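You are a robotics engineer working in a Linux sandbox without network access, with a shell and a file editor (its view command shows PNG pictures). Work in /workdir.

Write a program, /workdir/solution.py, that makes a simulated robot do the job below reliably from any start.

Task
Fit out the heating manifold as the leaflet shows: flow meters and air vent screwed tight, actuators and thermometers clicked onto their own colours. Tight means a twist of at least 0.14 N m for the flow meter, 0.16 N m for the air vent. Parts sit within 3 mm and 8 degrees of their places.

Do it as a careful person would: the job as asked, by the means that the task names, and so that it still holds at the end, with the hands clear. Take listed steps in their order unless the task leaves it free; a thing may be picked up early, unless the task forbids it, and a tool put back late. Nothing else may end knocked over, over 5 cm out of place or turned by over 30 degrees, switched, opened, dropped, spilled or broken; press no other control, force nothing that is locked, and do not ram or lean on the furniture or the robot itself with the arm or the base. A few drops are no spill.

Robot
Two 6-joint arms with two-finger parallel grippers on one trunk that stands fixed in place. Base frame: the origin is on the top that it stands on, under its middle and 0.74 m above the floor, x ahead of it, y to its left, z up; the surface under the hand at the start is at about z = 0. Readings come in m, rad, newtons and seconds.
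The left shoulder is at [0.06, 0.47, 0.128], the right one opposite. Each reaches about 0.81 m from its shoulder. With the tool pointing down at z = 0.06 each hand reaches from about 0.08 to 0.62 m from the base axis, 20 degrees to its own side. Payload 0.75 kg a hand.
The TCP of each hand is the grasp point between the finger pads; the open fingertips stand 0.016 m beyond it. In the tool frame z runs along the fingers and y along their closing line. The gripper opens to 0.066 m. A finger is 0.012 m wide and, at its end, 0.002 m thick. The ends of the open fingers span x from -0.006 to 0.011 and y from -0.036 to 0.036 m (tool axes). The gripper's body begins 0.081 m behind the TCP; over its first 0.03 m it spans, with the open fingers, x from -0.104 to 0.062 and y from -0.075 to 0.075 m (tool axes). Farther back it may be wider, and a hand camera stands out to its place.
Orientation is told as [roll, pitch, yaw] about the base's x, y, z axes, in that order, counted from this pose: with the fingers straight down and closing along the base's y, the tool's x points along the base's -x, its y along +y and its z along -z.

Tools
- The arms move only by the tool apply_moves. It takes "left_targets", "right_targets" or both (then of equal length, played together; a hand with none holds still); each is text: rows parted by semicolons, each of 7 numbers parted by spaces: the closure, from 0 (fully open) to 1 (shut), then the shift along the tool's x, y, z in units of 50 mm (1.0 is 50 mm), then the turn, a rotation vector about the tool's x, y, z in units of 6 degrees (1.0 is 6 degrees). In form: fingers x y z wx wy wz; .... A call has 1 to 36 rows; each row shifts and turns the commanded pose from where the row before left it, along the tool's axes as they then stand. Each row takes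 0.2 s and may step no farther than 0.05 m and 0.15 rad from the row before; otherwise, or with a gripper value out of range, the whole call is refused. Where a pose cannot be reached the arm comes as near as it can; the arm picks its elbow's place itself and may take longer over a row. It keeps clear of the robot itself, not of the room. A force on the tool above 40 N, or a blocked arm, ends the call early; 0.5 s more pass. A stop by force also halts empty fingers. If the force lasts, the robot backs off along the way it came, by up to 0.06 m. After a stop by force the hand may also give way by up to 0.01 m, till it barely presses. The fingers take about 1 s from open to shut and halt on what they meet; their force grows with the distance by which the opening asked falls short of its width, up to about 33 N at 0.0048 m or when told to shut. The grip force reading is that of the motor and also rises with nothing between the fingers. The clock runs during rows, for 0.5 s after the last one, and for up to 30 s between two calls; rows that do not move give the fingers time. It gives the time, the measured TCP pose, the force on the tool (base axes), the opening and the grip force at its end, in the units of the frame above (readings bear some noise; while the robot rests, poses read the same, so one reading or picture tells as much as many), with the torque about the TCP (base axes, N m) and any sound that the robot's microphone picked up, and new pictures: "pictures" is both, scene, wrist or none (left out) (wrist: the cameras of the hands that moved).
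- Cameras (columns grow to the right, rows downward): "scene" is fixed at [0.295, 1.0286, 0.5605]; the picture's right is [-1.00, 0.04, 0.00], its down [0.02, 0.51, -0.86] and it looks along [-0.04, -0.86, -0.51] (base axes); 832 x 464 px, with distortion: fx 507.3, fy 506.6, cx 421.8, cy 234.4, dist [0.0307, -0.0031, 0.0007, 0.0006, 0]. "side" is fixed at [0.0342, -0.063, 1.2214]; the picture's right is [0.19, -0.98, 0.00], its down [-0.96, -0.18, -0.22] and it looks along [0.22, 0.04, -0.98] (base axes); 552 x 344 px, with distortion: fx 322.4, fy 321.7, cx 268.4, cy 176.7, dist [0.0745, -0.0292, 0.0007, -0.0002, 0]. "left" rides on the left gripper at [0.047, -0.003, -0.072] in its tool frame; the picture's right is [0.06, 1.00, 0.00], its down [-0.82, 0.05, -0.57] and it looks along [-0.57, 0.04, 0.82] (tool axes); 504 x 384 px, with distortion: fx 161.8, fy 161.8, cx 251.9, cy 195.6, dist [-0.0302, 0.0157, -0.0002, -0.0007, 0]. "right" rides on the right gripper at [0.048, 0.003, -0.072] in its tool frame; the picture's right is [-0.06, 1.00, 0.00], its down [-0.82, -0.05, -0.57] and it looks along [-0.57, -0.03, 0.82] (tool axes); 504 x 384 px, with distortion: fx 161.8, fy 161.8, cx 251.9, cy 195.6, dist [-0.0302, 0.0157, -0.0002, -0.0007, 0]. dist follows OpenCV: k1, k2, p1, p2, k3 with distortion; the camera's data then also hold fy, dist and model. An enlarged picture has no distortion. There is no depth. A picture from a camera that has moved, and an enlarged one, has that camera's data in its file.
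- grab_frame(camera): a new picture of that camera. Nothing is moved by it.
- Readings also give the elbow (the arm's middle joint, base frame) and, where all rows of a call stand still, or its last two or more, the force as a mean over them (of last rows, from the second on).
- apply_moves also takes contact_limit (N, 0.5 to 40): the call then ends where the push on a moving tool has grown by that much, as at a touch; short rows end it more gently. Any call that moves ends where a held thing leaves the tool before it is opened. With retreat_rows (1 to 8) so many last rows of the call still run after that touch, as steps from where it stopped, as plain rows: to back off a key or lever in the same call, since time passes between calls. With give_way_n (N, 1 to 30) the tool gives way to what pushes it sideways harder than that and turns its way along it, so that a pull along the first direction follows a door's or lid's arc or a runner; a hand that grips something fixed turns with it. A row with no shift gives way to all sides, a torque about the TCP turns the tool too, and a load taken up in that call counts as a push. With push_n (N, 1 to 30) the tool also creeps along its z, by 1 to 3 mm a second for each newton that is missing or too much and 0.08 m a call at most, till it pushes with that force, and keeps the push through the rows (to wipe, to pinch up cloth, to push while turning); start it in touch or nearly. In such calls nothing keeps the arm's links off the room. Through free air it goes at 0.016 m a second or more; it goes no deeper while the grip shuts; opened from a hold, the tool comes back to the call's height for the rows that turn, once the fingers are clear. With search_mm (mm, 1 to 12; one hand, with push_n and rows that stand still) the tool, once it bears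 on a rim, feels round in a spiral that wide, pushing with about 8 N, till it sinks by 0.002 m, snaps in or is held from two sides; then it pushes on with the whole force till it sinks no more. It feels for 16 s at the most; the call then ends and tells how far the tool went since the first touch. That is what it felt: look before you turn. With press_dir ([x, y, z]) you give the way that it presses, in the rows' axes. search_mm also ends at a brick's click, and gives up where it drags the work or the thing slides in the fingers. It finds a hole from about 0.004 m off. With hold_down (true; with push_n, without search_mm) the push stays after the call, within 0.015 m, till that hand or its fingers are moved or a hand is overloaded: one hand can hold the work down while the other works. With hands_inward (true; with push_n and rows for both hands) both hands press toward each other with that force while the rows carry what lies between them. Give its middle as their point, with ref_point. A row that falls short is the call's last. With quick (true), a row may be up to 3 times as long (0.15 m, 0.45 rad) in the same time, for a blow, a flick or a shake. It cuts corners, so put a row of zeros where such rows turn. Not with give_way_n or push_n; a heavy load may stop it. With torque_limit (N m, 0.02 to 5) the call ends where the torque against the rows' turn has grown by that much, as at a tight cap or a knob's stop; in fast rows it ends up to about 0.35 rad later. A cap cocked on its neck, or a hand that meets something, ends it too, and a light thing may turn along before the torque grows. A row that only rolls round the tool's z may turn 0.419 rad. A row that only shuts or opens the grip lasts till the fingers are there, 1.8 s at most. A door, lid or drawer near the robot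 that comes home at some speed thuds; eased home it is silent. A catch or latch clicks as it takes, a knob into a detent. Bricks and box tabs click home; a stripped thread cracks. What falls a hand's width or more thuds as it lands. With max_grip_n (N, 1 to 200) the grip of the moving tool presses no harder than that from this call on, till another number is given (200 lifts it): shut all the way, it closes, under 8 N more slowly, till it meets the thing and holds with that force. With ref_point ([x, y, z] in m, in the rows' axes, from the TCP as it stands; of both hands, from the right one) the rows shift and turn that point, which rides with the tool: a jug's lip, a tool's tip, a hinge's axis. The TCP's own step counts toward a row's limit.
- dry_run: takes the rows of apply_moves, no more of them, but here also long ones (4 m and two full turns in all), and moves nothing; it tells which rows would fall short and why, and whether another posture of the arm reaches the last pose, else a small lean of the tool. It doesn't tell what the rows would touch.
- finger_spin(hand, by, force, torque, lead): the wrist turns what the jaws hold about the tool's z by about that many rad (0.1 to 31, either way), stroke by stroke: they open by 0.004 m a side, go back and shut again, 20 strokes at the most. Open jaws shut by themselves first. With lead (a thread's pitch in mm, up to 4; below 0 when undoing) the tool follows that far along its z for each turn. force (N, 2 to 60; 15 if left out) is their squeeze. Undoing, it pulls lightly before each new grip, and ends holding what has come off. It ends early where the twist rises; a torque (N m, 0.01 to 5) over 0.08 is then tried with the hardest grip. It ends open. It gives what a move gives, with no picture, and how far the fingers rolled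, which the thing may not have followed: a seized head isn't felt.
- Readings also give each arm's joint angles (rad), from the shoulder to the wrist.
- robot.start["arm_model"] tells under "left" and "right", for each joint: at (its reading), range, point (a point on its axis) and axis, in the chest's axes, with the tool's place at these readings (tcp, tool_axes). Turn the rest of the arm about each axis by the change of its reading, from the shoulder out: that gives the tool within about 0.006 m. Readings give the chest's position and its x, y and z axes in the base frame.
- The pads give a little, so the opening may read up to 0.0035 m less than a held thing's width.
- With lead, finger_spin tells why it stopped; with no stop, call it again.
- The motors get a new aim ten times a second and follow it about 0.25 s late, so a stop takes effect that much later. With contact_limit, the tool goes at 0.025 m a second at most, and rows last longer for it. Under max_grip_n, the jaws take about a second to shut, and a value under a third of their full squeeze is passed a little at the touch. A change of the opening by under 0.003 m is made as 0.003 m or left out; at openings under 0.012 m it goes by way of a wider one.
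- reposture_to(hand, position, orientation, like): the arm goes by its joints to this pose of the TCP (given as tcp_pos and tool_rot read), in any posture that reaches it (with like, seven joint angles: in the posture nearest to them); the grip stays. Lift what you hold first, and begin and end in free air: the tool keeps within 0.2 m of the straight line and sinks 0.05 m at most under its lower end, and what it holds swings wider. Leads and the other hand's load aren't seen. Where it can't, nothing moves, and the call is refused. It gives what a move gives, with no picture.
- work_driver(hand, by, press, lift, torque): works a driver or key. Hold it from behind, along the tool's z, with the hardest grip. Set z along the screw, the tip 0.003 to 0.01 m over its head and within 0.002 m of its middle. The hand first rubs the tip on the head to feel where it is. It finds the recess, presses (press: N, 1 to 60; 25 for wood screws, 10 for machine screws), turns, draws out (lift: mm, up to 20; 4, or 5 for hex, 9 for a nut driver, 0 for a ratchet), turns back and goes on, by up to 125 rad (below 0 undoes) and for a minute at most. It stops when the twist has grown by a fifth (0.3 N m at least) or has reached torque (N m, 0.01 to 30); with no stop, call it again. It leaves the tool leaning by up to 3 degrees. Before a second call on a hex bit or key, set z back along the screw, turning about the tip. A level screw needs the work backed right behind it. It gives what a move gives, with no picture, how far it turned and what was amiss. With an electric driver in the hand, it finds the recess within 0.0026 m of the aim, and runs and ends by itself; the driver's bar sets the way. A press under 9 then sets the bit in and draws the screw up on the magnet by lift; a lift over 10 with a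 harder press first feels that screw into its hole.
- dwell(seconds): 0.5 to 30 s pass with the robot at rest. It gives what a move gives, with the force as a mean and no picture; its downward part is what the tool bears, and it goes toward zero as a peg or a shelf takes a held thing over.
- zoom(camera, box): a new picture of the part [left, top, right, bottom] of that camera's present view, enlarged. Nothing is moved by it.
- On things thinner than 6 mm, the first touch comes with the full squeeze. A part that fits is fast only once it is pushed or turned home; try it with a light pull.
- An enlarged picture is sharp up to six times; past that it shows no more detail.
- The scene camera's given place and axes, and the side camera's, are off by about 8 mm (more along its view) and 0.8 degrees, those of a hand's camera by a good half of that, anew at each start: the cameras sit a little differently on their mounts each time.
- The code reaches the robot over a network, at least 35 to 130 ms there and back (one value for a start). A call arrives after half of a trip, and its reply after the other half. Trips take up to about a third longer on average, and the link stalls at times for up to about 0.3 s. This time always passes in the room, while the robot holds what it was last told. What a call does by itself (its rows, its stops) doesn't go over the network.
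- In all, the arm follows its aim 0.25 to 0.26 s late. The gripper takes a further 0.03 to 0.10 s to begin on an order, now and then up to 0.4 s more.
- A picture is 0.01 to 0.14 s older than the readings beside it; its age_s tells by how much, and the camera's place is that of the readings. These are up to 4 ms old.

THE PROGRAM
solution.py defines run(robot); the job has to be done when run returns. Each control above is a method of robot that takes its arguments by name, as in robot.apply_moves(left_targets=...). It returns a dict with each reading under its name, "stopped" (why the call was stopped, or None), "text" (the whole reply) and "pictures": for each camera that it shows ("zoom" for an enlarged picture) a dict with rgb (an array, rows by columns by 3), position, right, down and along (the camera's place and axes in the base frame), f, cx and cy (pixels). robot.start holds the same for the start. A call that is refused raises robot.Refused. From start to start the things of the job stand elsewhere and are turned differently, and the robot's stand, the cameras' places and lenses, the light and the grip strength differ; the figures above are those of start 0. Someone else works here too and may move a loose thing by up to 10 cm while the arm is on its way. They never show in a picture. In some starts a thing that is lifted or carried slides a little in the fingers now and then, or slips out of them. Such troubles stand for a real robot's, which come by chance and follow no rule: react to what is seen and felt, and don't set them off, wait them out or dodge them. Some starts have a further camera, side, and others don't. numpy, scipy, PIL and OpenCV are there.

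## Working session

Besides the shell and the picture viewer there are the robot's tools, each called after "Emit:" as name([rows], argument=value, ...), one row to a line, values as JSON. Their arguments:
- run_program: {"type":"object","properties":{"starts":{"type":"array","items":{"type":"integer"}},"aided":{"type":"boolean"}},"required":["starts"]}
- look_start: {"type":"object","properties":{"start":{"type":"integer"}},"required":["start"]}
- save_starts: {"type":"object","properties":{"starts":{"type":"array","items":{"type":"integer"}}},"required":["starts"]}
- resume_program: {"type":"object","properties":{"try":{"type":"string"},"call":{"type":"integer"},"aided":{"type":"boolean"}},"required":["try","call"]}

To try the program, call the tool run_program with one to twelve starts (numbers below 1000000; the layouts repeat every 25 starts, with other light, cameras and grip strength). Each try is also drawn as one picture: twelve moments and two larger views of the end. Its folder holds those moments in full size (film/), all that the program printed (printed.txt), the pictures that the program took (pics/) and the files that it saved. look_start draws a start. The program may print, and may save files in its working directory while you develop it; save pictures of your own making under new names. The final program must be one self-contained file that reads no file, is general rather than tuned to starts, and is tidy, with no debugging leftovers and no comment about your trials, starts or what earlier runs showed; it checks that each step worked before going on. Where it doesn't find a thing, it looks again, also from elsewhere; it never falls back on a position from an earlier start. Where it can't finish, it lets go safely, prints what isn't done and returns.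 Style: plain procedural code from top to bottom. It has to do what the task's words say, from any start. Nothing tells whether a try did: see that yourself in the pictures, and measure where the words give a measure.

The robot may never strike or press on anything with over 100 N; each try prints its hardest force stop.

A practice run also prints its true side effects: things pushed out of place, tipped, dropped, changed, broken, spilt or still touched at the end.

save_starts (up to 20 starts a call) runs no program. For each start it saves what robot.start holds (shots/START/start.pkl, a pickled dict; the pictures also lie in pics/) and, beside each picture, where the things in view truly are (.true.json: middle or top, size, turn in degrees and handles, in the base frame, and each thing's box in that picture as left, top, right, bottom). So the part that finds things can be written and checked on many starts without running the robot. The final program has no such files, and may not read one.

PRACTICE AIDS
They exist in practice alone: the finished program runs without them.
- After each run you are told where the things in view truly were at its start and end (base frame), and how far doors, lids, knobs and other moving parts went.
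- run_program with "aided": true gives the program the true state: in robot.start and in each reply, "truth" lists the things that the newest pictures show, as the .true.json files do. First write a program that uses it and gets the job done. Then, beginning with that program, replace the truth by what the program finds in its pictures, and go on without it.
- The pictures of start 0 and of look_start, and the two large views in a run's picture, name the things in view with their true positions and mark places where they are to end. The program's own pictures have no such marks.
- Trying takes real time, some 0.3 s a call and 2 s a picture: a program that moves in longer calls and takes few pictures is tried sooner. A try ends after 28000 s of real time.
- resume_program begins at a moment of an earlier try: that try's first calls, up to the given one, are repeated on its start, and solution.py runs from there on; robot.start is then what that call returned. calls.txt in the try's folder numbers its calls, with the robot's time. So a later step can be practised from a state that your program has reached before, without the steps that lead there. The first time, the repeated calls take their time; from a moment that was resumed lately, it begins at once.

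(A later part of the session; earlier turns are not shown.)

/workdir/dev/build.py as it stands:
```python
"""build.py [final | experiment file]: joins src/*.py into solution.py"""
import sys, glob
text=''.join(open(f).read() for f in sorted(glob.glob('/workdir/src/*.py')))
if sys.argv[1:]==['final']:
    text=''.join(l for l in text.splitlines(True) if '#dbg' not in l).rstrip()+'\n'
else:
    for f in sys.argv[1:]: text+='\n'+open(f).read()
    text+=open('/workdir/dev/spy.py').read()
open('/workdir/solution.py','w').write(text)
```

Emit:
run_program(starts=[144,145,146,147,148,149,150,151,152,153,154,155])

```text
start 144: the program ran to its end; ended at 1574 s after 854 calls; force stops 0; side effects: none; picture: runs/062_start144/film.png
truly, at the start (base frame, m): locking collar middle [0.406, 0.225, 0.007], turned 160.0 degrees; locking collar middle [0.417, 0.126, 0.007], turned -23.0 degrees; locking collar middle [0.084, 0.313, 0.007], turned 79.0 degrees; locking collar middle [0.48, 0.53, 0.007], turned -95.0 degrees; valve insert middle [0.326, -0.434, 0.016], turned -174.0 degrees; valve insert middle [0.306, -0.197, 0.016], turned 165.0 degrees; valve insert middle [0.277, -0.345, 0.016], turned 65.0 degrees; valve insert middle [0.175, -0.277, 0.016], turned -105.0 degrees; yellow actuator middle [0.399, -0.178, 0.02], turned -4.0 degrees; blue actuator middle [0.439, -0.116, 0.02], turned -175.0 degrees; green actuator middle [0.451, -0.295, 0.02], turned 136.0 degrees; orange actuator middle [0.087, 0.051, 0.02], turned -102.0 degrees; flow meter middle [0.541, 0.418, 0.011], turned 109.0 degrees; flow meter middle [0.066, 0.193, 0.011], turned -171.0 degrees; flow meter middle [0.318, 0.575, 0.011], turned 127.0 degrees; flow meter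 middle [0.383, 0.355, 0.011], turned -109.0 degrees
truly, at the end (base frame, m): locking collar middle [0.329, 0.025, 0.113], turned 173.0 degrees; locking collar middle [0.329, 0.136, 0.113], turned -32.0 degrees; locking collar middle [0.33, -0.029, 0.113], turned -177.0 degrees; locking collar middle [0.329, 0.08, 0.113], turned -166.0 degrees; valve insert middle [0.22, -0.03, 0.095], turned -154.0 degrees; valve insert middle [0.22, 0.135, 0.095], turned -51.0 degrees; yellow actuator middle [0.22, 0.025, 0.108], turned -80.0 degrees; blue actuator middle [0.22, 0.135, 0.108], turned -170.0 degrees; green actuator middle [0.22, 0.08, 0.108], turned -139.0 degrees; orange actuator middle [0.22, -0.03, 0.108], turned 46.0 degrees; flow meter middle [0.33, -0.03, 0.114], turned -173.0 degrees; flow meter middle [0.33, 0.08, 0.114], turned -161.0 degrees; flow meter middle [0.33, 0.135, 0.114], turned 56.0 degrees; flow meter middle [0.33, 0.025, 0.114], turned -140.0 degrees; air vent middle [0.33, -0.088, 0.113], turned -178.0 degrees; red thermometer middle [0.33, 0.19, 0.093], turned 128.0 degrees
Mishap with the blue actuator: the part does not lie as it was thought to.
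Mishap with the orange actuator: the part is not in the fingers as it should be.
Mishap with the orange actuator: no grasp brings it to its place.
The manifold is fitted out.

start 145: the program ran to its end; ended at 1650 s after 919 calls; force stops 0; side effects: none; picture: runs/062_start145/film.png
truly, at the start (base frame, m): locking collar middle [0.467, 0.061, 0.007], turned 62.0 degrees; locking collar middle [0.282, 0.49, 0.007], turned -67.0 degrees; locking collar middle [0.472, 0.182, 0.007], turned 131.0 degrees; locking collar middle [0.508, 0.392, 0.007], turned -146.0 degrees; valve insert middle [0.163, -0.041, 0.016], turned -126.0 degrees; valve insert middle [0.468, -0.005, 0.016], turned 124.0 degrees; valve insert middle [0.223, -0.204, 0.016], turned -176.0 degrees; valve insert middle [0.346, -0.55, 0.016], turned -64.0 degrees; yellow actuator middle [0.408, -0.461, 0.02], turned 17.0 degrees; blue actuator middle [0.091, -0.248, 0.02], turned -153.0 degrees; green actuator middle [0.391, -0.283, 0.02], turned -87.0 degrees; orange actuator middle [0.499, -0.307, 0.02], turned 136.0 degrees; flow meter middle [0.529, 0.19, 0.011], turned 153.0 degrees; flow meter middle [0.126, 0.199, 0.011], turned 158.0 degrees; flow meter middle [0.175, 0.388, 0.011], turned 13.0 degrees; flow meter middle [0.14, 0.093, 0.011], turned 89.0 degrees
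truly, at the end (base frame, m): locking collar middle [0.376, -0.026, 0.113], turned 115.0 degrees; locking collar middle [0.377, 0.028, 0.113], turned -138.0 degrees; locking collar middle [0.378, 0.083, 0.113], turned 105.0 degrees; locking collar middle [0.375, -0.082, 0.113], turned -159.0 degrees; valve insert middle [0.269, 0.085, 0.095], turned -110.0 degrees; valve insert middle [0.266, -0.08, 0.095], turned 107.0 degrees; valve insert middle [0.267, -0.025, 0.095], turned -179.0 degrees; valve insert middle [0.268, 0.03, 0.095], turned 11.0 degrees; yellow actuator middle [0.267, -0.025, 0.108], turned -91.0 degrees; blue actuator middle [0.268, 0.085, 0.108], turned -179.0 degrees; green actuator middle [0.267, 0.03, 0.108], turned -74.0 degrees; orange actuator middle [0.266, -0.08, 0.108], turned -106.0 degrees; flow meter middle [0.377, 0.028, 0.114], turned 155.0 degrees; flow meter middle [0.378, 0.083, 0.114], turned -127.0 degrees; flow meter middle [0.376, -0.082, 0.114], turned 178.0 degrees; flow meter middle [0.377, -0.027, 0.114], turned -170.0 degrees
Mishap with the red thermometer: the part does not lie as it was thought to.
Mishap with the red thermometer: no grasp brings it to its place.
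Mishap with the blue thermometer: the part is not seen where it was.
The manifold is fitted out.

start 146: the program ran to its end; ended at 1639 s after 863 calls; force stops 0; side effects: none; picture: runs/062_start146/film.png
truly, at the start (base frame, m): locking collar middle [0.311, 0.629, 0.007], turned 65.0 degrees; locking collar middle [0.45, 0.377, 0.007], turned 137.0 degrees; locking collar middle [0.212, 0.459, 0.007], turned -74.0 degrees; locking collar middle [0.437, 0.58, 0.007], turned -16.0 degrees; valve insert middle [0.359, -0.114, 0.016], turned 143.0 degrees; valve insert middle [0.194, 0.015, 0.016], turned 87.0 degrees; valve insert middle [0.446, 0.03, 0.016], turned -172.0 degrees; valve insert middle [0.36, -0.173, 0.016], turned 123.0 degrees; yellow actuator middle [0.326, -0.457, 0.02], turned -158.0 degrees; blue actuator middle [0.498, -0.051, 0.02], turned -111.0 degrees; green actuator middle [0.43, -0.122, 0.02], turned 4.0 degrees; orange actuator middle [0.134, -0.121, 0.02], turned -72.0 degrees; flow meter middle [0.563, 0.365, 0.011], turned -92.0 degrees; flow meter middle [0.475, 0.258, 0.011], turned 79.0 degrees; flow meter middle [0.369, 0.303, 0.011], turned 17.0 degrees; flow meter middle [0.448, 0.472, 0.011], turned 30.0 degrees
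truly, at the end (base frame, m): locking collar middle [0.379, 0.076, 0.113], turned -27.0 degrees; locking collar middle [0.378, 0.186, 0.113], turned 68.0 degrees; locking collar middle [0.379, 0.021, 0.113], turned 64.0 degrees; locking collar middle [0.378, 0.131, 0.113], turned -84.0 degrees; valve insert middle [0.269, 0.076, 0.095], turned -172.0 degrees; valve insert middle [0.269, 0.185, 0.095], turned 57.0 degrees; valve insert middle [0.269, 0.02, 0.095], turned -90.0 degrees; valve insert middle [0.269, 0.13, 0.095], turned 177.0 degrees; yellow actuator middle [0.269, 0.075, 0.108], turned -58.0 degrees; blue actuator middle [0.268, 0.185, 0.108], turned -134.0 degrees; green actuator middle [0.269, 0.13, 0.108], turned -144.0 degrees; orange actuator middle [0.269, 0.02, 0.108], turned -72.0 degrees; flow meter middle [0.378, 0.186, 0.114], turned 22.0 degrees; flow meter middle [0.379, 0.076, 0.114], turned -143.0 degrees; flow meter middle [0.379, 0.021, 0.114], turned -176.0 degrees; flow meter middle [0.379, 0.131, 0.114], turned -142.0 degrees
Mishap with the flow meter: the part does not lie as it was thought to.
Mishap with the flow meter: the part does not lie as it was thought to.
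Mishap with the flow meter: the part does not lie as it was thought to.
Mishap with the flow meter: no grasp brings it to its place.
Mishap with the yellow actuator: the hand does not get to its place.
Mishap with the blue thermometer: the part does not lie as it was thought to.
Mishap with the blue thermometer: the part does not lie as it was thought to.
The manifold is fitted out.

start 147: the program ran to its end; ended at 1565 s after 883 calls; force stops 0; side effects: none; picture: runs/062_start147/film.png
truly, at the start (base frame, m): locking collar middle [0.447, 0.282, 0.007], turned -136.0 degrees; locking collar middle [0.577, 0.386, 0.007], turned -153.0 degrees; locking collar middle [0.505, -0.04, 0.007], turned 162.0 degrees; locking collar middle [0.452, -0.049, 0.007], turned 145.0 degrees; valve insert middle [0.463, -0.473, 0.016], turned 151.0 degrees; valve insert middle [0.152, -0.34, 0.016], turned 60.0 degrees; valve insert middle [0.457, -0.263, 0.016], turned 1.0 degrees; valve insert middle [0.362, -0.509, 0.016], turned -46.0 degrees; yellow actuator middle [0.145, -0.203, 0.02], turned 86.0 degrees; blue actuator middle [0.395, -0.407, 0.02], turned 99.0 degrees; green actuator middle [0.302, -0.549, 0.02], turned -3.0 degrees; orange actuator middle [0.551, -0.211, 0.02], turned -12.0 degrees; flow meter middle [0.424, 0.437, 0.011], turned 109.0 degrees; flow meter middle [0.465, 0.203, 0.011], turned 153.0 degrees; flow meter middle [0.182, 0.166, 0.011], turned 117.0 degrees; flow meter middle [0.548, 0.501, 0.011], turned 60.0 degrees
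truly, at the end (base frame, m): locking collar middle [0.377, 0.086, 0.113], turned -167.0 degrees; locking collar middle [0.378, 0.031, 0.113], turned 148.0 degrees; locking collar middle [0.377, -0.024, 0.113], turned 178.0 degrees; locking collar middle [0.378, -0.078, 0.113], turned 58.0 degrees; valve insert middle [0.267, 0.03, 0.095], turned -142.0 degrees; valve insert middle [0.268, -0.079, 0.095], turned 149.0 degrees; valve insert middle [0.268, -0.024, 0.095], turned 32.0 degrees; valve insert middle [0.267, 0.086, 0.095], turned 9.0 degrees; yellow actuator middle [0.267, -0.024, 0.108], turned -88.0 degrees; blue actuator middle [0.267, 0.086, 0.108], turned -136.0 degrees; green actuator middle [0.267, 0.031, 0.108], turned -93.0 degrees; orange actuator middle [0.268, -0.079, 0.108], turned -84.0 degrees; flow meter middle [0.377, 0.031, 0.114], turned -174.0 degrees; flow meter middle [0.377, 0.086, 0.114], turned 22.0 degrees; flow meter middle [0.377, -0.024, 0.114], turned -153.0 degrees; flow meter middle [0.378, -0.079, 0.114], turned 173.0 degrees
Mishap with the red thermometer: the part does not lie as it was thought to.
Mishap with the red thermometer: no grasp brings it to its place.
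The manifold is fitted out.

start 148: the program ran to its end; ended at 1456 s after 773 calls; force stops 0; side effects: none; picture: runs/062_start148/film.png
truly, at the start (base frame, m): locking collar middle [0.287, 0.437, 0.007], turned 3.0 degrees; locking collar middle [0.442, -0.061, 0.007], turned -22.0 degrees; locking collar middle [0.402, 0.291, 0.007], turned 33.0 degrees; locking collar middle [0.383, 0.21, 0.007], turned 13.0 degrees; valve insert middle [0.356, -0.257, 0.016], turned -29.0 degrees; valve insert middle [0.324, -0.411, 0.016], turned 159.0 degrees; valve insert middle [0.379, -0.41, 0.016], turned 81.0 degrees; valve insert middle [0.45, -0.422, 0.016], turned -47.0 degrees; yellow actuator middle [0.47, -0.482, 0.02], turned 29.0 degrees; blue actuator middle [0.304, -0.489, 0.02], turned -92.0 degrees; green actuator middle [0.332, -0.333, 0.02], turned -154.0 degrees; orange actuator middle [0.413, -0.146, 0.02], turned 60.0 degrees; flow meter middle [0.418, 0.461, 0.011], turned -157.0 degrees; flow meter middle [0.376, 0.368, 0.011], turned -127.0 degrees; flow meter middle [0.413, 0.044, 0.011], turned -127.0 degrees; flow meter middle [0.132, 0.169, 0.011], turned 176.0 degrees
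truly, at the end (base frame, m): locking collar middle [0.327, -0.13, 0.113], turned -127.0 degrees; locking collar middle [0.328, -0.02, 0.113], turned -142.0 degrees; locking collar middle [0.328, -0.075, 0.113], turned -48.0 degrees; locking collar middle [0.327, 0.035, 0.113], turned -19.0 degrees; valve insert middle [0.217, -0.02, 0.095], turned -135.0 degrees; valve insert middle [0.217, -0.075, 0.095], turned 136.0 degrees; valve insert middle [0.218, 0.035, 0.095], turned 29.0 degrees; yellow actuator middle [0.217, -0.075, 0.108], turned -93.0 degrees; blue actuator middle [0.218, 0.035, 0.108], turned -89.0 degrees; green actuator middle [0.217, -0.02, 0.108], turned -118.0 degrees; orange actuator middle [0.217, -0.13, 0.108], turned -89.0 degrees; flow meter middle [0.328, 0.035, 0.114], turned -169.0 degrees; flow meter middle [0.327, -0.075, 0.114], turned 127.0 degrees; flow meter middle [0.327, -0.13, 0.114], turned -36.0 degrees; flow meter middle [0.327, -0.02, 0.114], turned -158.0 degrees; air vent middle [0.327, -0.188, 0.113], turned 111.0 degrees
The manifold is fitted out.

start 149: the program ran to its end; ended at 1594 s after 848 calls; force stops 0; side effects: none; picture: runs/062_start149/film.png
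truly, at the start (base frame, m): locking collar middle [0.164, 0.342, 0.007], turned 147.0 degrees; locking collar middle [0.363, 0.568, 0.007], turned 95.0 degrees; locking collar middle [0.489, 0.105, 0.007], turned 48.0 degrees; locking collar middle [0.488, 0.539, 0.007], turned -57.0 degrees; valve insert middle [0.211, -0.267, 0.016], turned 9.0 degrees; valve insert middle [0.534, -0.023, 0.016], turned 178.0 degrees; valve insert middle [0.202, -0.112, 0.016], turned -126.0 degrees; valve insert middle [0.424, -0.374, 0.016], turned -126.0 degrees; yellow actuator middle [0.292, -0.502, 0.02], turned 164.0 degrees; blue actuator middle [0.399, -0.287, 0.02], turned 79.0 degrees; green actuator middle [0.361, -0.17, 0.02], turned -59.0 degrees; orange actuator middle [0.474, -0.219, 0.02], turned -172.0 degrees; flow meter middle [0.494, 0.38, 0.011], turned 146.0 degrees; flow meter middle [0.499, 0.219, 0.011], turned -89.0 degrees; flow meter middle [0.571, 0.311, 0.011], turned -64.0 degrees; flow meter middle [0.164, 0.242, 0.011], turned 169.0 degrees
truly, at the end (base frame, m): locking collar middle [0.379, -0.031, 0.113], turned -115.0 degrees; locking collar middle [0.38, 0.079, 0.113], turned 82.0 degrees; locking collar middle [0.379, 0.024, 0.113], turned 26.0 degrees; locking collar middle [0.379, 0.134, 0.113], turned -119.0 degrees; valve insert middle [0.27, 0.079, 0.095], turned 30.0 degrees; valve insert middle [0.269, -0.03, 0.095], turned -165.0 degrees; valve insert middle [0.27, 0.134, 0.095], turned -145.0 degrees; valve insert middle [0.269, 0.025, 0.095], turned -73.0 degrees; yellow actuator middle [0.269, 0.025, 0.108], turned -178.0 degrees; blue actuator middle [0.269, 0.135, 0.108], turned -164.0 degrees; green actuator middle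 [0.269, 0.08, 0.108], turned -72.0 degrees; orange actuator middle [0.269, -0.03, 0.108], turned -88.0 degrees; flow meter middle [0.379, 0.08, 0.114], turned 170.0 degrees; flow meter middle [0.379, 0.135, 0.114], turned 45.0 degrees; flow meter middle [0.379, 0.025, 0.114], turned -178.0 degrees; flow meter middle [0.379, -0.03, 0.114], turned -170.0 degrees
Mishap with the air vent: the part does not lie as it was thought to.
The manifold is fitted out.

start 150: the program ran to its end; ended at 1616 s after 852 calls; force stops 0; side effects: none; picture: runs/062_start150/film.png
truly, at the start (base frame, m): locking collar middle [0.122, 0.311, 0.007], turned -149.0 degrees; locking collar middle [0.475, 0.118, 0.007], turned -172.0 degrees; locking collar middle [0.494, 0.55, 0.007], turned -152.0 degrees; locking collar middle [0.22, 0.45, 0.007], turned 14.0 degrees; valve insert middle [0.135, -0.265, 0.016], turned 3.0 degrees; valve insert middle [0.497, -0.056, 0.016], turned -119.0 degrees; valve insert middle [0.194, -0.067, 0.016], turned -173.0 degrees; valve insert middle [0.432, -0.18, 0.016], turned -145.0 degrees; yellow actuator middle [0.113, -0.005, 0.02], turned 128.0 degrees; blue actuator middle [0.478, -0.117, 0.02], turned 9.0 degrees; green actuator middle [0.358, -0.339, 0.02], turned 65.0 degrees; orange actuator middle [0.567, -0.249, 0.02], turned -172.0 degrees; flow meter middle [0.589, 0.471, 0.011], turned 133.0 degrees; flow meter middle [0.517, 0.45, 0.011], turned -41.0 degrees; flow meter middle [0.453, 0.344, 0.011], turned -109.0 degrees; flow meter middle [0.453, 0.397, 0.011], turned 38.0 degrees
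truly, at the end (base frame, m): locking collar middle [0.379, 0.074, 0.113], turned -176.0 degrees; locking collar middle [0.379, 0.185, 0.113], turned 163.0 degrees; locking collar middle [0.38, 0.129, 0.113], turned 155.0 degrees; locking collar middle [0.379, 0.02, 0.113], turned 53.0 degrees; valve insert middle [0.27, 0.129, 0.095], turned -64.0 degrees; valve insert middle [0.27, 0.075, 0.095], turned -116.0 degrees; valve insert middle [0.27, 0.185, 0.095], turned -151.0 degrees; valve insert middle [0.27, 0.02, 0.095], turned -113.0 degrees; yellow actuator middle [0.269, 0.075, 0.108], turned -146.0 degrees; blue actuator middle [0.27, 0.185, 0.108], turned 67.0 degrees; green actuator middle [0.269, 0.13, 0.108], turned -73.0 degrees; orange actuator middle [0.269, 0.02, 0.108], turned -89.0 degrees; flow meter middle [0.38, 0.185, 0.114], turned -128.0 degrees; flow meter middle [0.379, 0.075, 0.114], turned -105.0 degrees; flow meter middle [0.379, 0.13, 0.114], turned -123.0 degrees; flow meter middle [0.379, 0.02, 0.114], turned -143.0 degrees
Mishap with the collar: the part does not lie as it was thought to.
The manifold is fitted out.

start 151: the program ran to its end; ended at 1659 s after 834 calls; force stops 0; side effects: none; picture: runs/062_start151/film.png
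truly, at the start (base frame, m): locking collar middle [0.113, -0.011, 0.007], turned -47.0 degrees; locking collar middle [0.248, 0.38, 0.007], turned -59.0 degrees; locking collar middle [0.561, 0.086, 0.007], turned 111.0 degrees; locking collar middle [0.441, 0.152, 0.007], turned -56.0 degrees; valve insert middle [0.422, -0.602, 0.016], turned 123.0 degrees; valve insert middle [0.217, -0.495, 0.016], turned -175.0 degrees; valve insert middle [0.286, -0.297, 0.016], turned -100.0 degrees; valve insert middle [0.453, -0.252, 0.016], turned -148.0 degrees; yellow actuator middle [0.396, -0.401, 0.02], turned 170.0 degrees; blue actuator middle [0.167, -0.266, 0.02], turned 19.0 degrees; green actuator middle [0.257, -0.648, 0.02], turned -115.0 degrees; orange actuator middle [0.492, -0.417, 0.02], turned 144.0 degrees; flow meter middle [0.485, 0.336, 0.011], turned 106.0 degrees; flow meter middle [0.175, 0.16, 0.011], turned -128.0 degrees; flow meter middle [0.147, 0.256, 0.011], turned -151.0 degrees; flow meter middle [0.477, 0.052, 0.011], turned -36.0 degrees
truly, at the end (base frame, m): locking collar middle [0.38, -0.071, 0.113], turned -150.0 degrees; locking collar middle [0.38, -0.126, 0.113], turned -31.0 degrees; locking collar middle [0.38, -0.181, 0.113], turned 29.0 degrees; locking collar middle [0.38, -0.015, 0.113], turned -137.0 degrees; valve insert middle [0.27, -0.016, 0.095], turned -156.0 degrees; valve insert middle [0.27, -0.18, 0.095], turned 108.0 degrees; valve insert middle [0.27, -0.125, 0.095], turned -137.0 degrees; valve insert middle [0.27, -0.07, 0.095], turned 156.0 degrees; yellow actuator middle [0.27, -0.125, 0.108], turned -104.0 degrees; blue actuator middle [0.27, -0.015, 0.108], turned -48.0 degrees; green actuator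 middle [0.27, -0.07, 0.108], turned -88.0 degrees; orange actuator middle [0.27, -0.18, 0.108], turned -90.0 degrees; flow meter middle [0.38, -0.126, 0.114], turned 153.0 degrees; flow meter middle [0.38, -0.071, 0.114], turned 172.0 degrees; flow meter middle [0.38, -0.016, 0.114], turned 53.0 degrees; flow meter middle [0.38, -0.181, 0.114], turned 2.0 degrees
Mishap with the air vent: the part is not in the fingers as it should be.
Mishap with the blue actuator: the part is not in the fingers as it should be.
Mishap with the blue actuator: the part is not in the fingers as it should be.
Mishap with the orange actuator: the part does not lie as it was thought to.
The manifold is fitted out.

start 152: the program ran to its end; ended at 1466 s after 796 calls; force stops 0; side effects: none; picture: runs/062_start152/film.png
truly, at the start (base frame, m): locking collar middle [0.468, 0.12, 0.007], turned 55.0 degrees; locking collar middle [0.479, 0.218, 0.007], turned -104.0 degrees; locking collar middle [0.603, 0.359, 0.007], turned 32.0 degrees; locking collar middle [0.5, 0.327, 0.007], turned 23.0 degrees; valve insert middle [0.225, -0.276, 0.016], turned 170.0 degrees; valve insert middle [0.37, -0.424, 0.016], turned 83.0 degrees; valve insert middle [0.202, -0.113, 0.016], turned -29.0 degrees; valve insert middle [0.376, -0.249, 0.016], turned -144.0 degrees; yellow actuator middle [0.415, -0.331, 0.02], turned 61.0 degrees; blue actuator middle [0.397, -0.578, 0.02], turned -17.0 degrees; green actuator middle [0.233, -0.549, 0.02], turned 142.0 degrees; orange actuator middle [0.481, -0.013, 0.02], turned -119.0 degrees; flow meter middle [0.19, 0.035, 0.011], turned -11.0 degrees; flow meter middle [0.383, 0.162, 0.011], turned 50.0 degrees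; flow meter middle [0.098, 0.185, 0.011], turned 158.0 degrees; flow meter middle [0.336, 0.457, 0.011], turned -10.0 degrees
truly, at the end (base frame, m): locking collar middle [0.379, 0.034, 0.113], turned 38.0 degrees; locking collar middle [0.379, -0.076, 0.113], turned -122.0 degrees; locking collar middle [0.379, -0.13, 0.113], turned 46.0 degrees; locking collar middle [0.379, -0.022, 0.113], turned 1.0 degrees; valve insert middle [0.27, 0.035, 0.095], turned -159.0 degrees; valve insert middle [0.269, -0.075, 0.095], turned 131.0 degrees; valve insert middle [0.269, -0.02, 0.095], turned 29.0 degrees; valve insert middle [0.268, -0.13, 0.095], turned -178.0 degrees; yellow actuator middle [0.269, -0.075, 0.108], turned -89.0 degrees; blue actuator middle [0.27, 0.035, 0.108], turned 163.0 degrees; green actuator middle [0.269, -0.02, 0.108], turned 99.0 degrees; orange actuator middle [0.268, -0.13, 0.108], turned -74.0 degrees; flow meter middle [0.379, -0.076, 0.114], turned 172.0 degrees; flow meter middle [0.378, -0.131, 0.114], turned -31.0 degrees; flow meter middle [0.38, 0.034, 0.114], turned 45.0 degrees; flow meter middle [0.379, -0.021, 0.114], turned -172.0 degrees
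Mishap with the flow meter: no grasp brings it to its place.
The manifold is fitted out.

start 153: the program ran to its end; ended at 1568 s after 834 calls; force stops 0; side effects: none; picture: runs/062_start153/film.png
truly, at the start (base frame, m): locking collar middle [0.397, 0.201, 0.007], turned -55.0 degrees; locking collar middle [0.481, 0.036, 0.007], turned -73.0 degrees; locking collar middle [0.396, -0.106, 0.007], turned -178.0 degrees; locking collar middle [0.411, 0.016, 0.007], turned -96.0 degrees; valve insert middle [0.412, -0.383, 0.016], turned 90.0 degrees; valve insert middle [0.38, -0.609, 0.016], turned 136.0 degrees; valve insert middle [0.498, -0.577, 0.016], turned -125.0 degrees; valve insert middle [0.369, -0.4, 0.016], turned -118.0 degrees; yellow actuator middle [0.316, -0.49, 0.02], turned -32.0 degrees; blue actuator middle [0.237, -0.696, 0.02], turned -93.0 degrees; green actuator middle [0.406, -0.323, 0.02], turned -82.0 degrees; orange actuator middle [0.123, -0.32, 0.02], turned -5.0 degrees; flow meter middle [0.147, 0.281, 0.011], turned -5.0 degrees; flow meter middle [0.222, 0.357, 0.011], turned 141.0 degrees; flow meter middle [0.373, 0.358, 0.011], turned 39.0 degrees; flow meter middle [0.045, -0.091, 0.011], turned -62.0 degrees
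truly, at the end (base frame, m): locking collar middle [0.326, -0.233, 0.113], turned 3.0 degrees; locking collar middle [0.329, -0.068, 0.113], turned -94.0 degrees; locking collar middle [0.328, -0.179, 0.113], turned 120.0 degrees; locking collar middle [0.328, -0.124, 0.113], turned -129.0 degrees; valve insert middle [0.218, -0.177, 0.095], turned 69.0 degrees; valve insert middle [0.219, -0.121, 0.095], turned -151.0 degrees; valve insert middle [0.218, -0.231, 0.095], turned -42.0 degrees; valve insert middle [0.22, -0.067, 0.095], turned -58.0 degrees; yellow actuator middle [0.218, -0.176, 0.108], turned -91.0 degrees; blue actuator middle [0.22, -0.066, 0.108], turned -91.0 degrees; green actuator middle [0.219, -0.121, 0.108], turned -91.0 degrees; orange actuator middle [0.217, -0.231, 0.108], turned -65.0 degrees; flow meter middle [0.328, -0.178, 0.114], turned 136.0 degrees; flow meter middle [0.327, -0.233, 0.114], turned -41.0 degrees; flow meter middle [0.33, -0.068, 0.114], turned 162.0 degrees; flow meter middle [0.329, -0.123, 0.114], turned -48.0 degrees
Mishap with the collar: the part is not seen where it was.
The manifold is fitted out.

start 154: the program ran to its end; ended at 1533 s after 834 calls; force stops 0; side effects: none; picture: runs/062_start154/film.png
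truly, at the start (base frame, m): locking collar middle [0.529, 0.295, 0.007], turned 127.0 degrees; locking collar middle [0.201, 0.273, 0.007], turned 148.0 degrees; locking collar middle [0.468, 0.09, 0.007], turned -70.0 degrees; locking collar middle [0.26, 0.442, 0.007], turned 0.0 degrees; valve insert middle [0.239, -0.362, 0.016], turned -115.0 degrees; valve insert middle [0.463, -0.118, 0.016], turned -110.0 degrees; valve insert middle [0.062, -0.297, 0.016], turned -131.0 degrees; valve insert middle [0.494, -0.3, 0.016], turned 172.0 degrees; yellow actuator middle [0.382, -0.392, 0.02], turned -6.0 degrees; blue actuator middle [0.416, -0.245, 0.02], turned 21.0 degrees; green actuator middle [0.468, -0.055, 0.02], turned -30.0 degrees; orange actuator middle [0.153, -0.052, 0.02], turned -164.0 degrees; flow meter middle [0.43, 0.369, 0.011], turned -30.0 degrees; flow meter middle [0.267, 0.339, 0.011], turned 14.0 degrees; flow meter middle [0.149, 0.197, 0.011], turned 119.0 degrees; flow meter middle [0.424, 0.522, 0.011], turned 105.0 degrees
truly, at the end (base frame, m): locking collar middle [0.379, 0.083, 0.113], turned 85.0 degrees; locking collar middle [0.379, -0.027, 0.113], turned -118.0 degrees; locking collar middle [0.378, -0.082, 0.113], turned -42.0 degrees; locking collar middle [0.378, 0.028, 0.113], turned -134.0 degrees; valve insert middle [0.269, 0.03, 0.095], turned -98.0 degrees; valve insert middle [0.268, -0.026, 0.095], turned -19.0 degrees; valve insert middle [0.267, -0.08, 0.095], turned -38.0 degrees; valve insert middle [0.27, 0.084, 0.095], turned -130.0 degrees; yellow actuator middle [0.268, -0.025, 0.108], turned -92.0 degrees; blue actuator middle [0.27, 0.085, 0.108], turned 178.0 degrees; green actuator middle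 [0.269, 0.03, 0.108], turned -178.0 degrees; orange actuator middle [0.267, -0.08, 0.108], turned -86.0 degrees; flow meter middle [0.377, -0.082, 0.114], turned 152.0 degrees; flow meter middle [0.378, -0.027, 0.114], turned -16.0 degrees; flow meter middle [0.379, 0.028, 0.114], turned -173.0 degrees; flow meter middle [0.38, 0.083, 0.114], turned 57.0 degrees
Mishap with the flow meter: no grasp brings it to its place.
Mishap with the valve insert: the part is not seen where it was.
The manifold is fitted out.

start 155: the program ran to its end; ended at 1518 s after 831 calls; force stops 0; side effects: none; picture: runs/062_start155/film.png
truly, at the start (base frame, m): locking collar middle [0.507, 0.343, 0.007], turned -106.0 degrees; locking collar middle [0.365, 0.3, 0.007], turned 45.0 degrees; locking collar middle [0.439, 0.353, 0.007], turned -34.0 degrees; locking collar middle [0.409, 0.172, 0.007], turned -94.0 degrees; valve insert middle [0.326, -0.393, 0.016], turned -171.0 degrees; valve insert middle [0.067, -0.202, 0.016], turned 124.0 degrees; valve insert middle [0.239, -0.231, 0.016], turned 106.0 degrees; valve insert middle [0.482, -0.29, 0.016], turned -5.0 degrees; yellow actuator middle [0.026, -0.307, 0.02], turned 81.0 degrees; blue actuator middle [0.33, -0.323, 0.02], turned -11.0 degrees; green actuator middle [0.198, -0.556, 0.02], turned -80.0 degrees; orange actuator middle [0.342, -0.234, 0.02], turned 96.0 degrees; flow meter middle [0.286, 0.498, 0.011], turned -170.0 degrees; flow meter middle [0.034, 0.218, 0.011], turned 160.0 degrees; flow meter middle [0.315, 0.304, 0.011], turned -25.0 degrees; flow meter middle [0.376, 0.524, 0.011], turned -23.0 degrees
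truly, at the end (base frame, m): locking collar middle [0.278, -0.027, 0.113], turned -149.0 degrees; locking collar middle [0.279, 0.027, 0.113], turned 8.0 degrees; locking collar middle [0.277, -0.082, 0.113], turned -127.0 degrees; locking collar middle [0.281, 0.082, 0.113], turned -109.0 degrees; valve insert middle [0.171, 0.084, 0.095], turned -128.0 degrees; valve insert middle [0.169, -0.025, 0.095], turned 37.0 degrees; valve insert middle [0.168, -0.081, 0.095], turned 155.0 degrees; valve insert middle [0.17, 0.029, 0.095], turned 53.0 degrees; yellow actuator middle [0.169, -0.026, 0.108], turned -78.0 degrees; blue actuator middle [0.17, 0.084, 0.108], turned -119.0 degrees; green actuator middle [0.17, 0.029, 0.108], turned -75.0 degrees; orange actuator middle [0.168, -0.081, 0.108], turned -106.0 degrees; flow meter middle [0.28, 0.028, 0.114], turned 25.0 degrees; flow meter middle [0.279, -0.027, 0.114], turned 170.0 degrees; flow meter middle [0.278, -0.082, 0.114], turned 164.0 degrees; flow meter middle [0.28, 0.083, 0.114], turned 18.0 degrees
Mishap with the valve insert: the part is not in the fingers as it should be.
Mishap with the valve insert: the part is not seen where it was.
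The manifold is fitted out.
```

```bash
cd /workdir && python3 dev/build.py final && python3 -m py_compile solution.py && md5sum solution.py keep/final_v4.py; grep -c -i -E "dbg|note\(|show\(|open\(|pickle|truth|save_job" solution.py; awk 'length>124' solution.py | wc -l; ./sm 061 062 | grep twists | sed -E 's/.*twists (.*) \|.*/\1/' | tr ' ' '\n' | sort -n | sed -n '1p;$p'; grep -c "held thing left" runs/06[12]_*/out.txt | grep -v ':0' | sed 's/runs.//; s/.out.txt//' | tr '\n' ' '; echo; grep -c -i "thud" runs/06[12]_*/out.txt | grep -v ':0'| sed 's/runs.//; s/.out.txt//' | tr '\n' ' '; grep -l afresh runs/06[12]_*/out.txt
```

```text
04d9ead6d47ac3c5b704ddecf6ab2d08  solution.py
04d9ead6d47ac3c5b704ddecf6ab2d08  keep/final_v4.py
0
0
0.23
0.42
061_start138:3 061_start139:2 061_start141:1 062_start144:2 062_start146:1 062_start151:3 062_start155:1 
061_start139:1 
```

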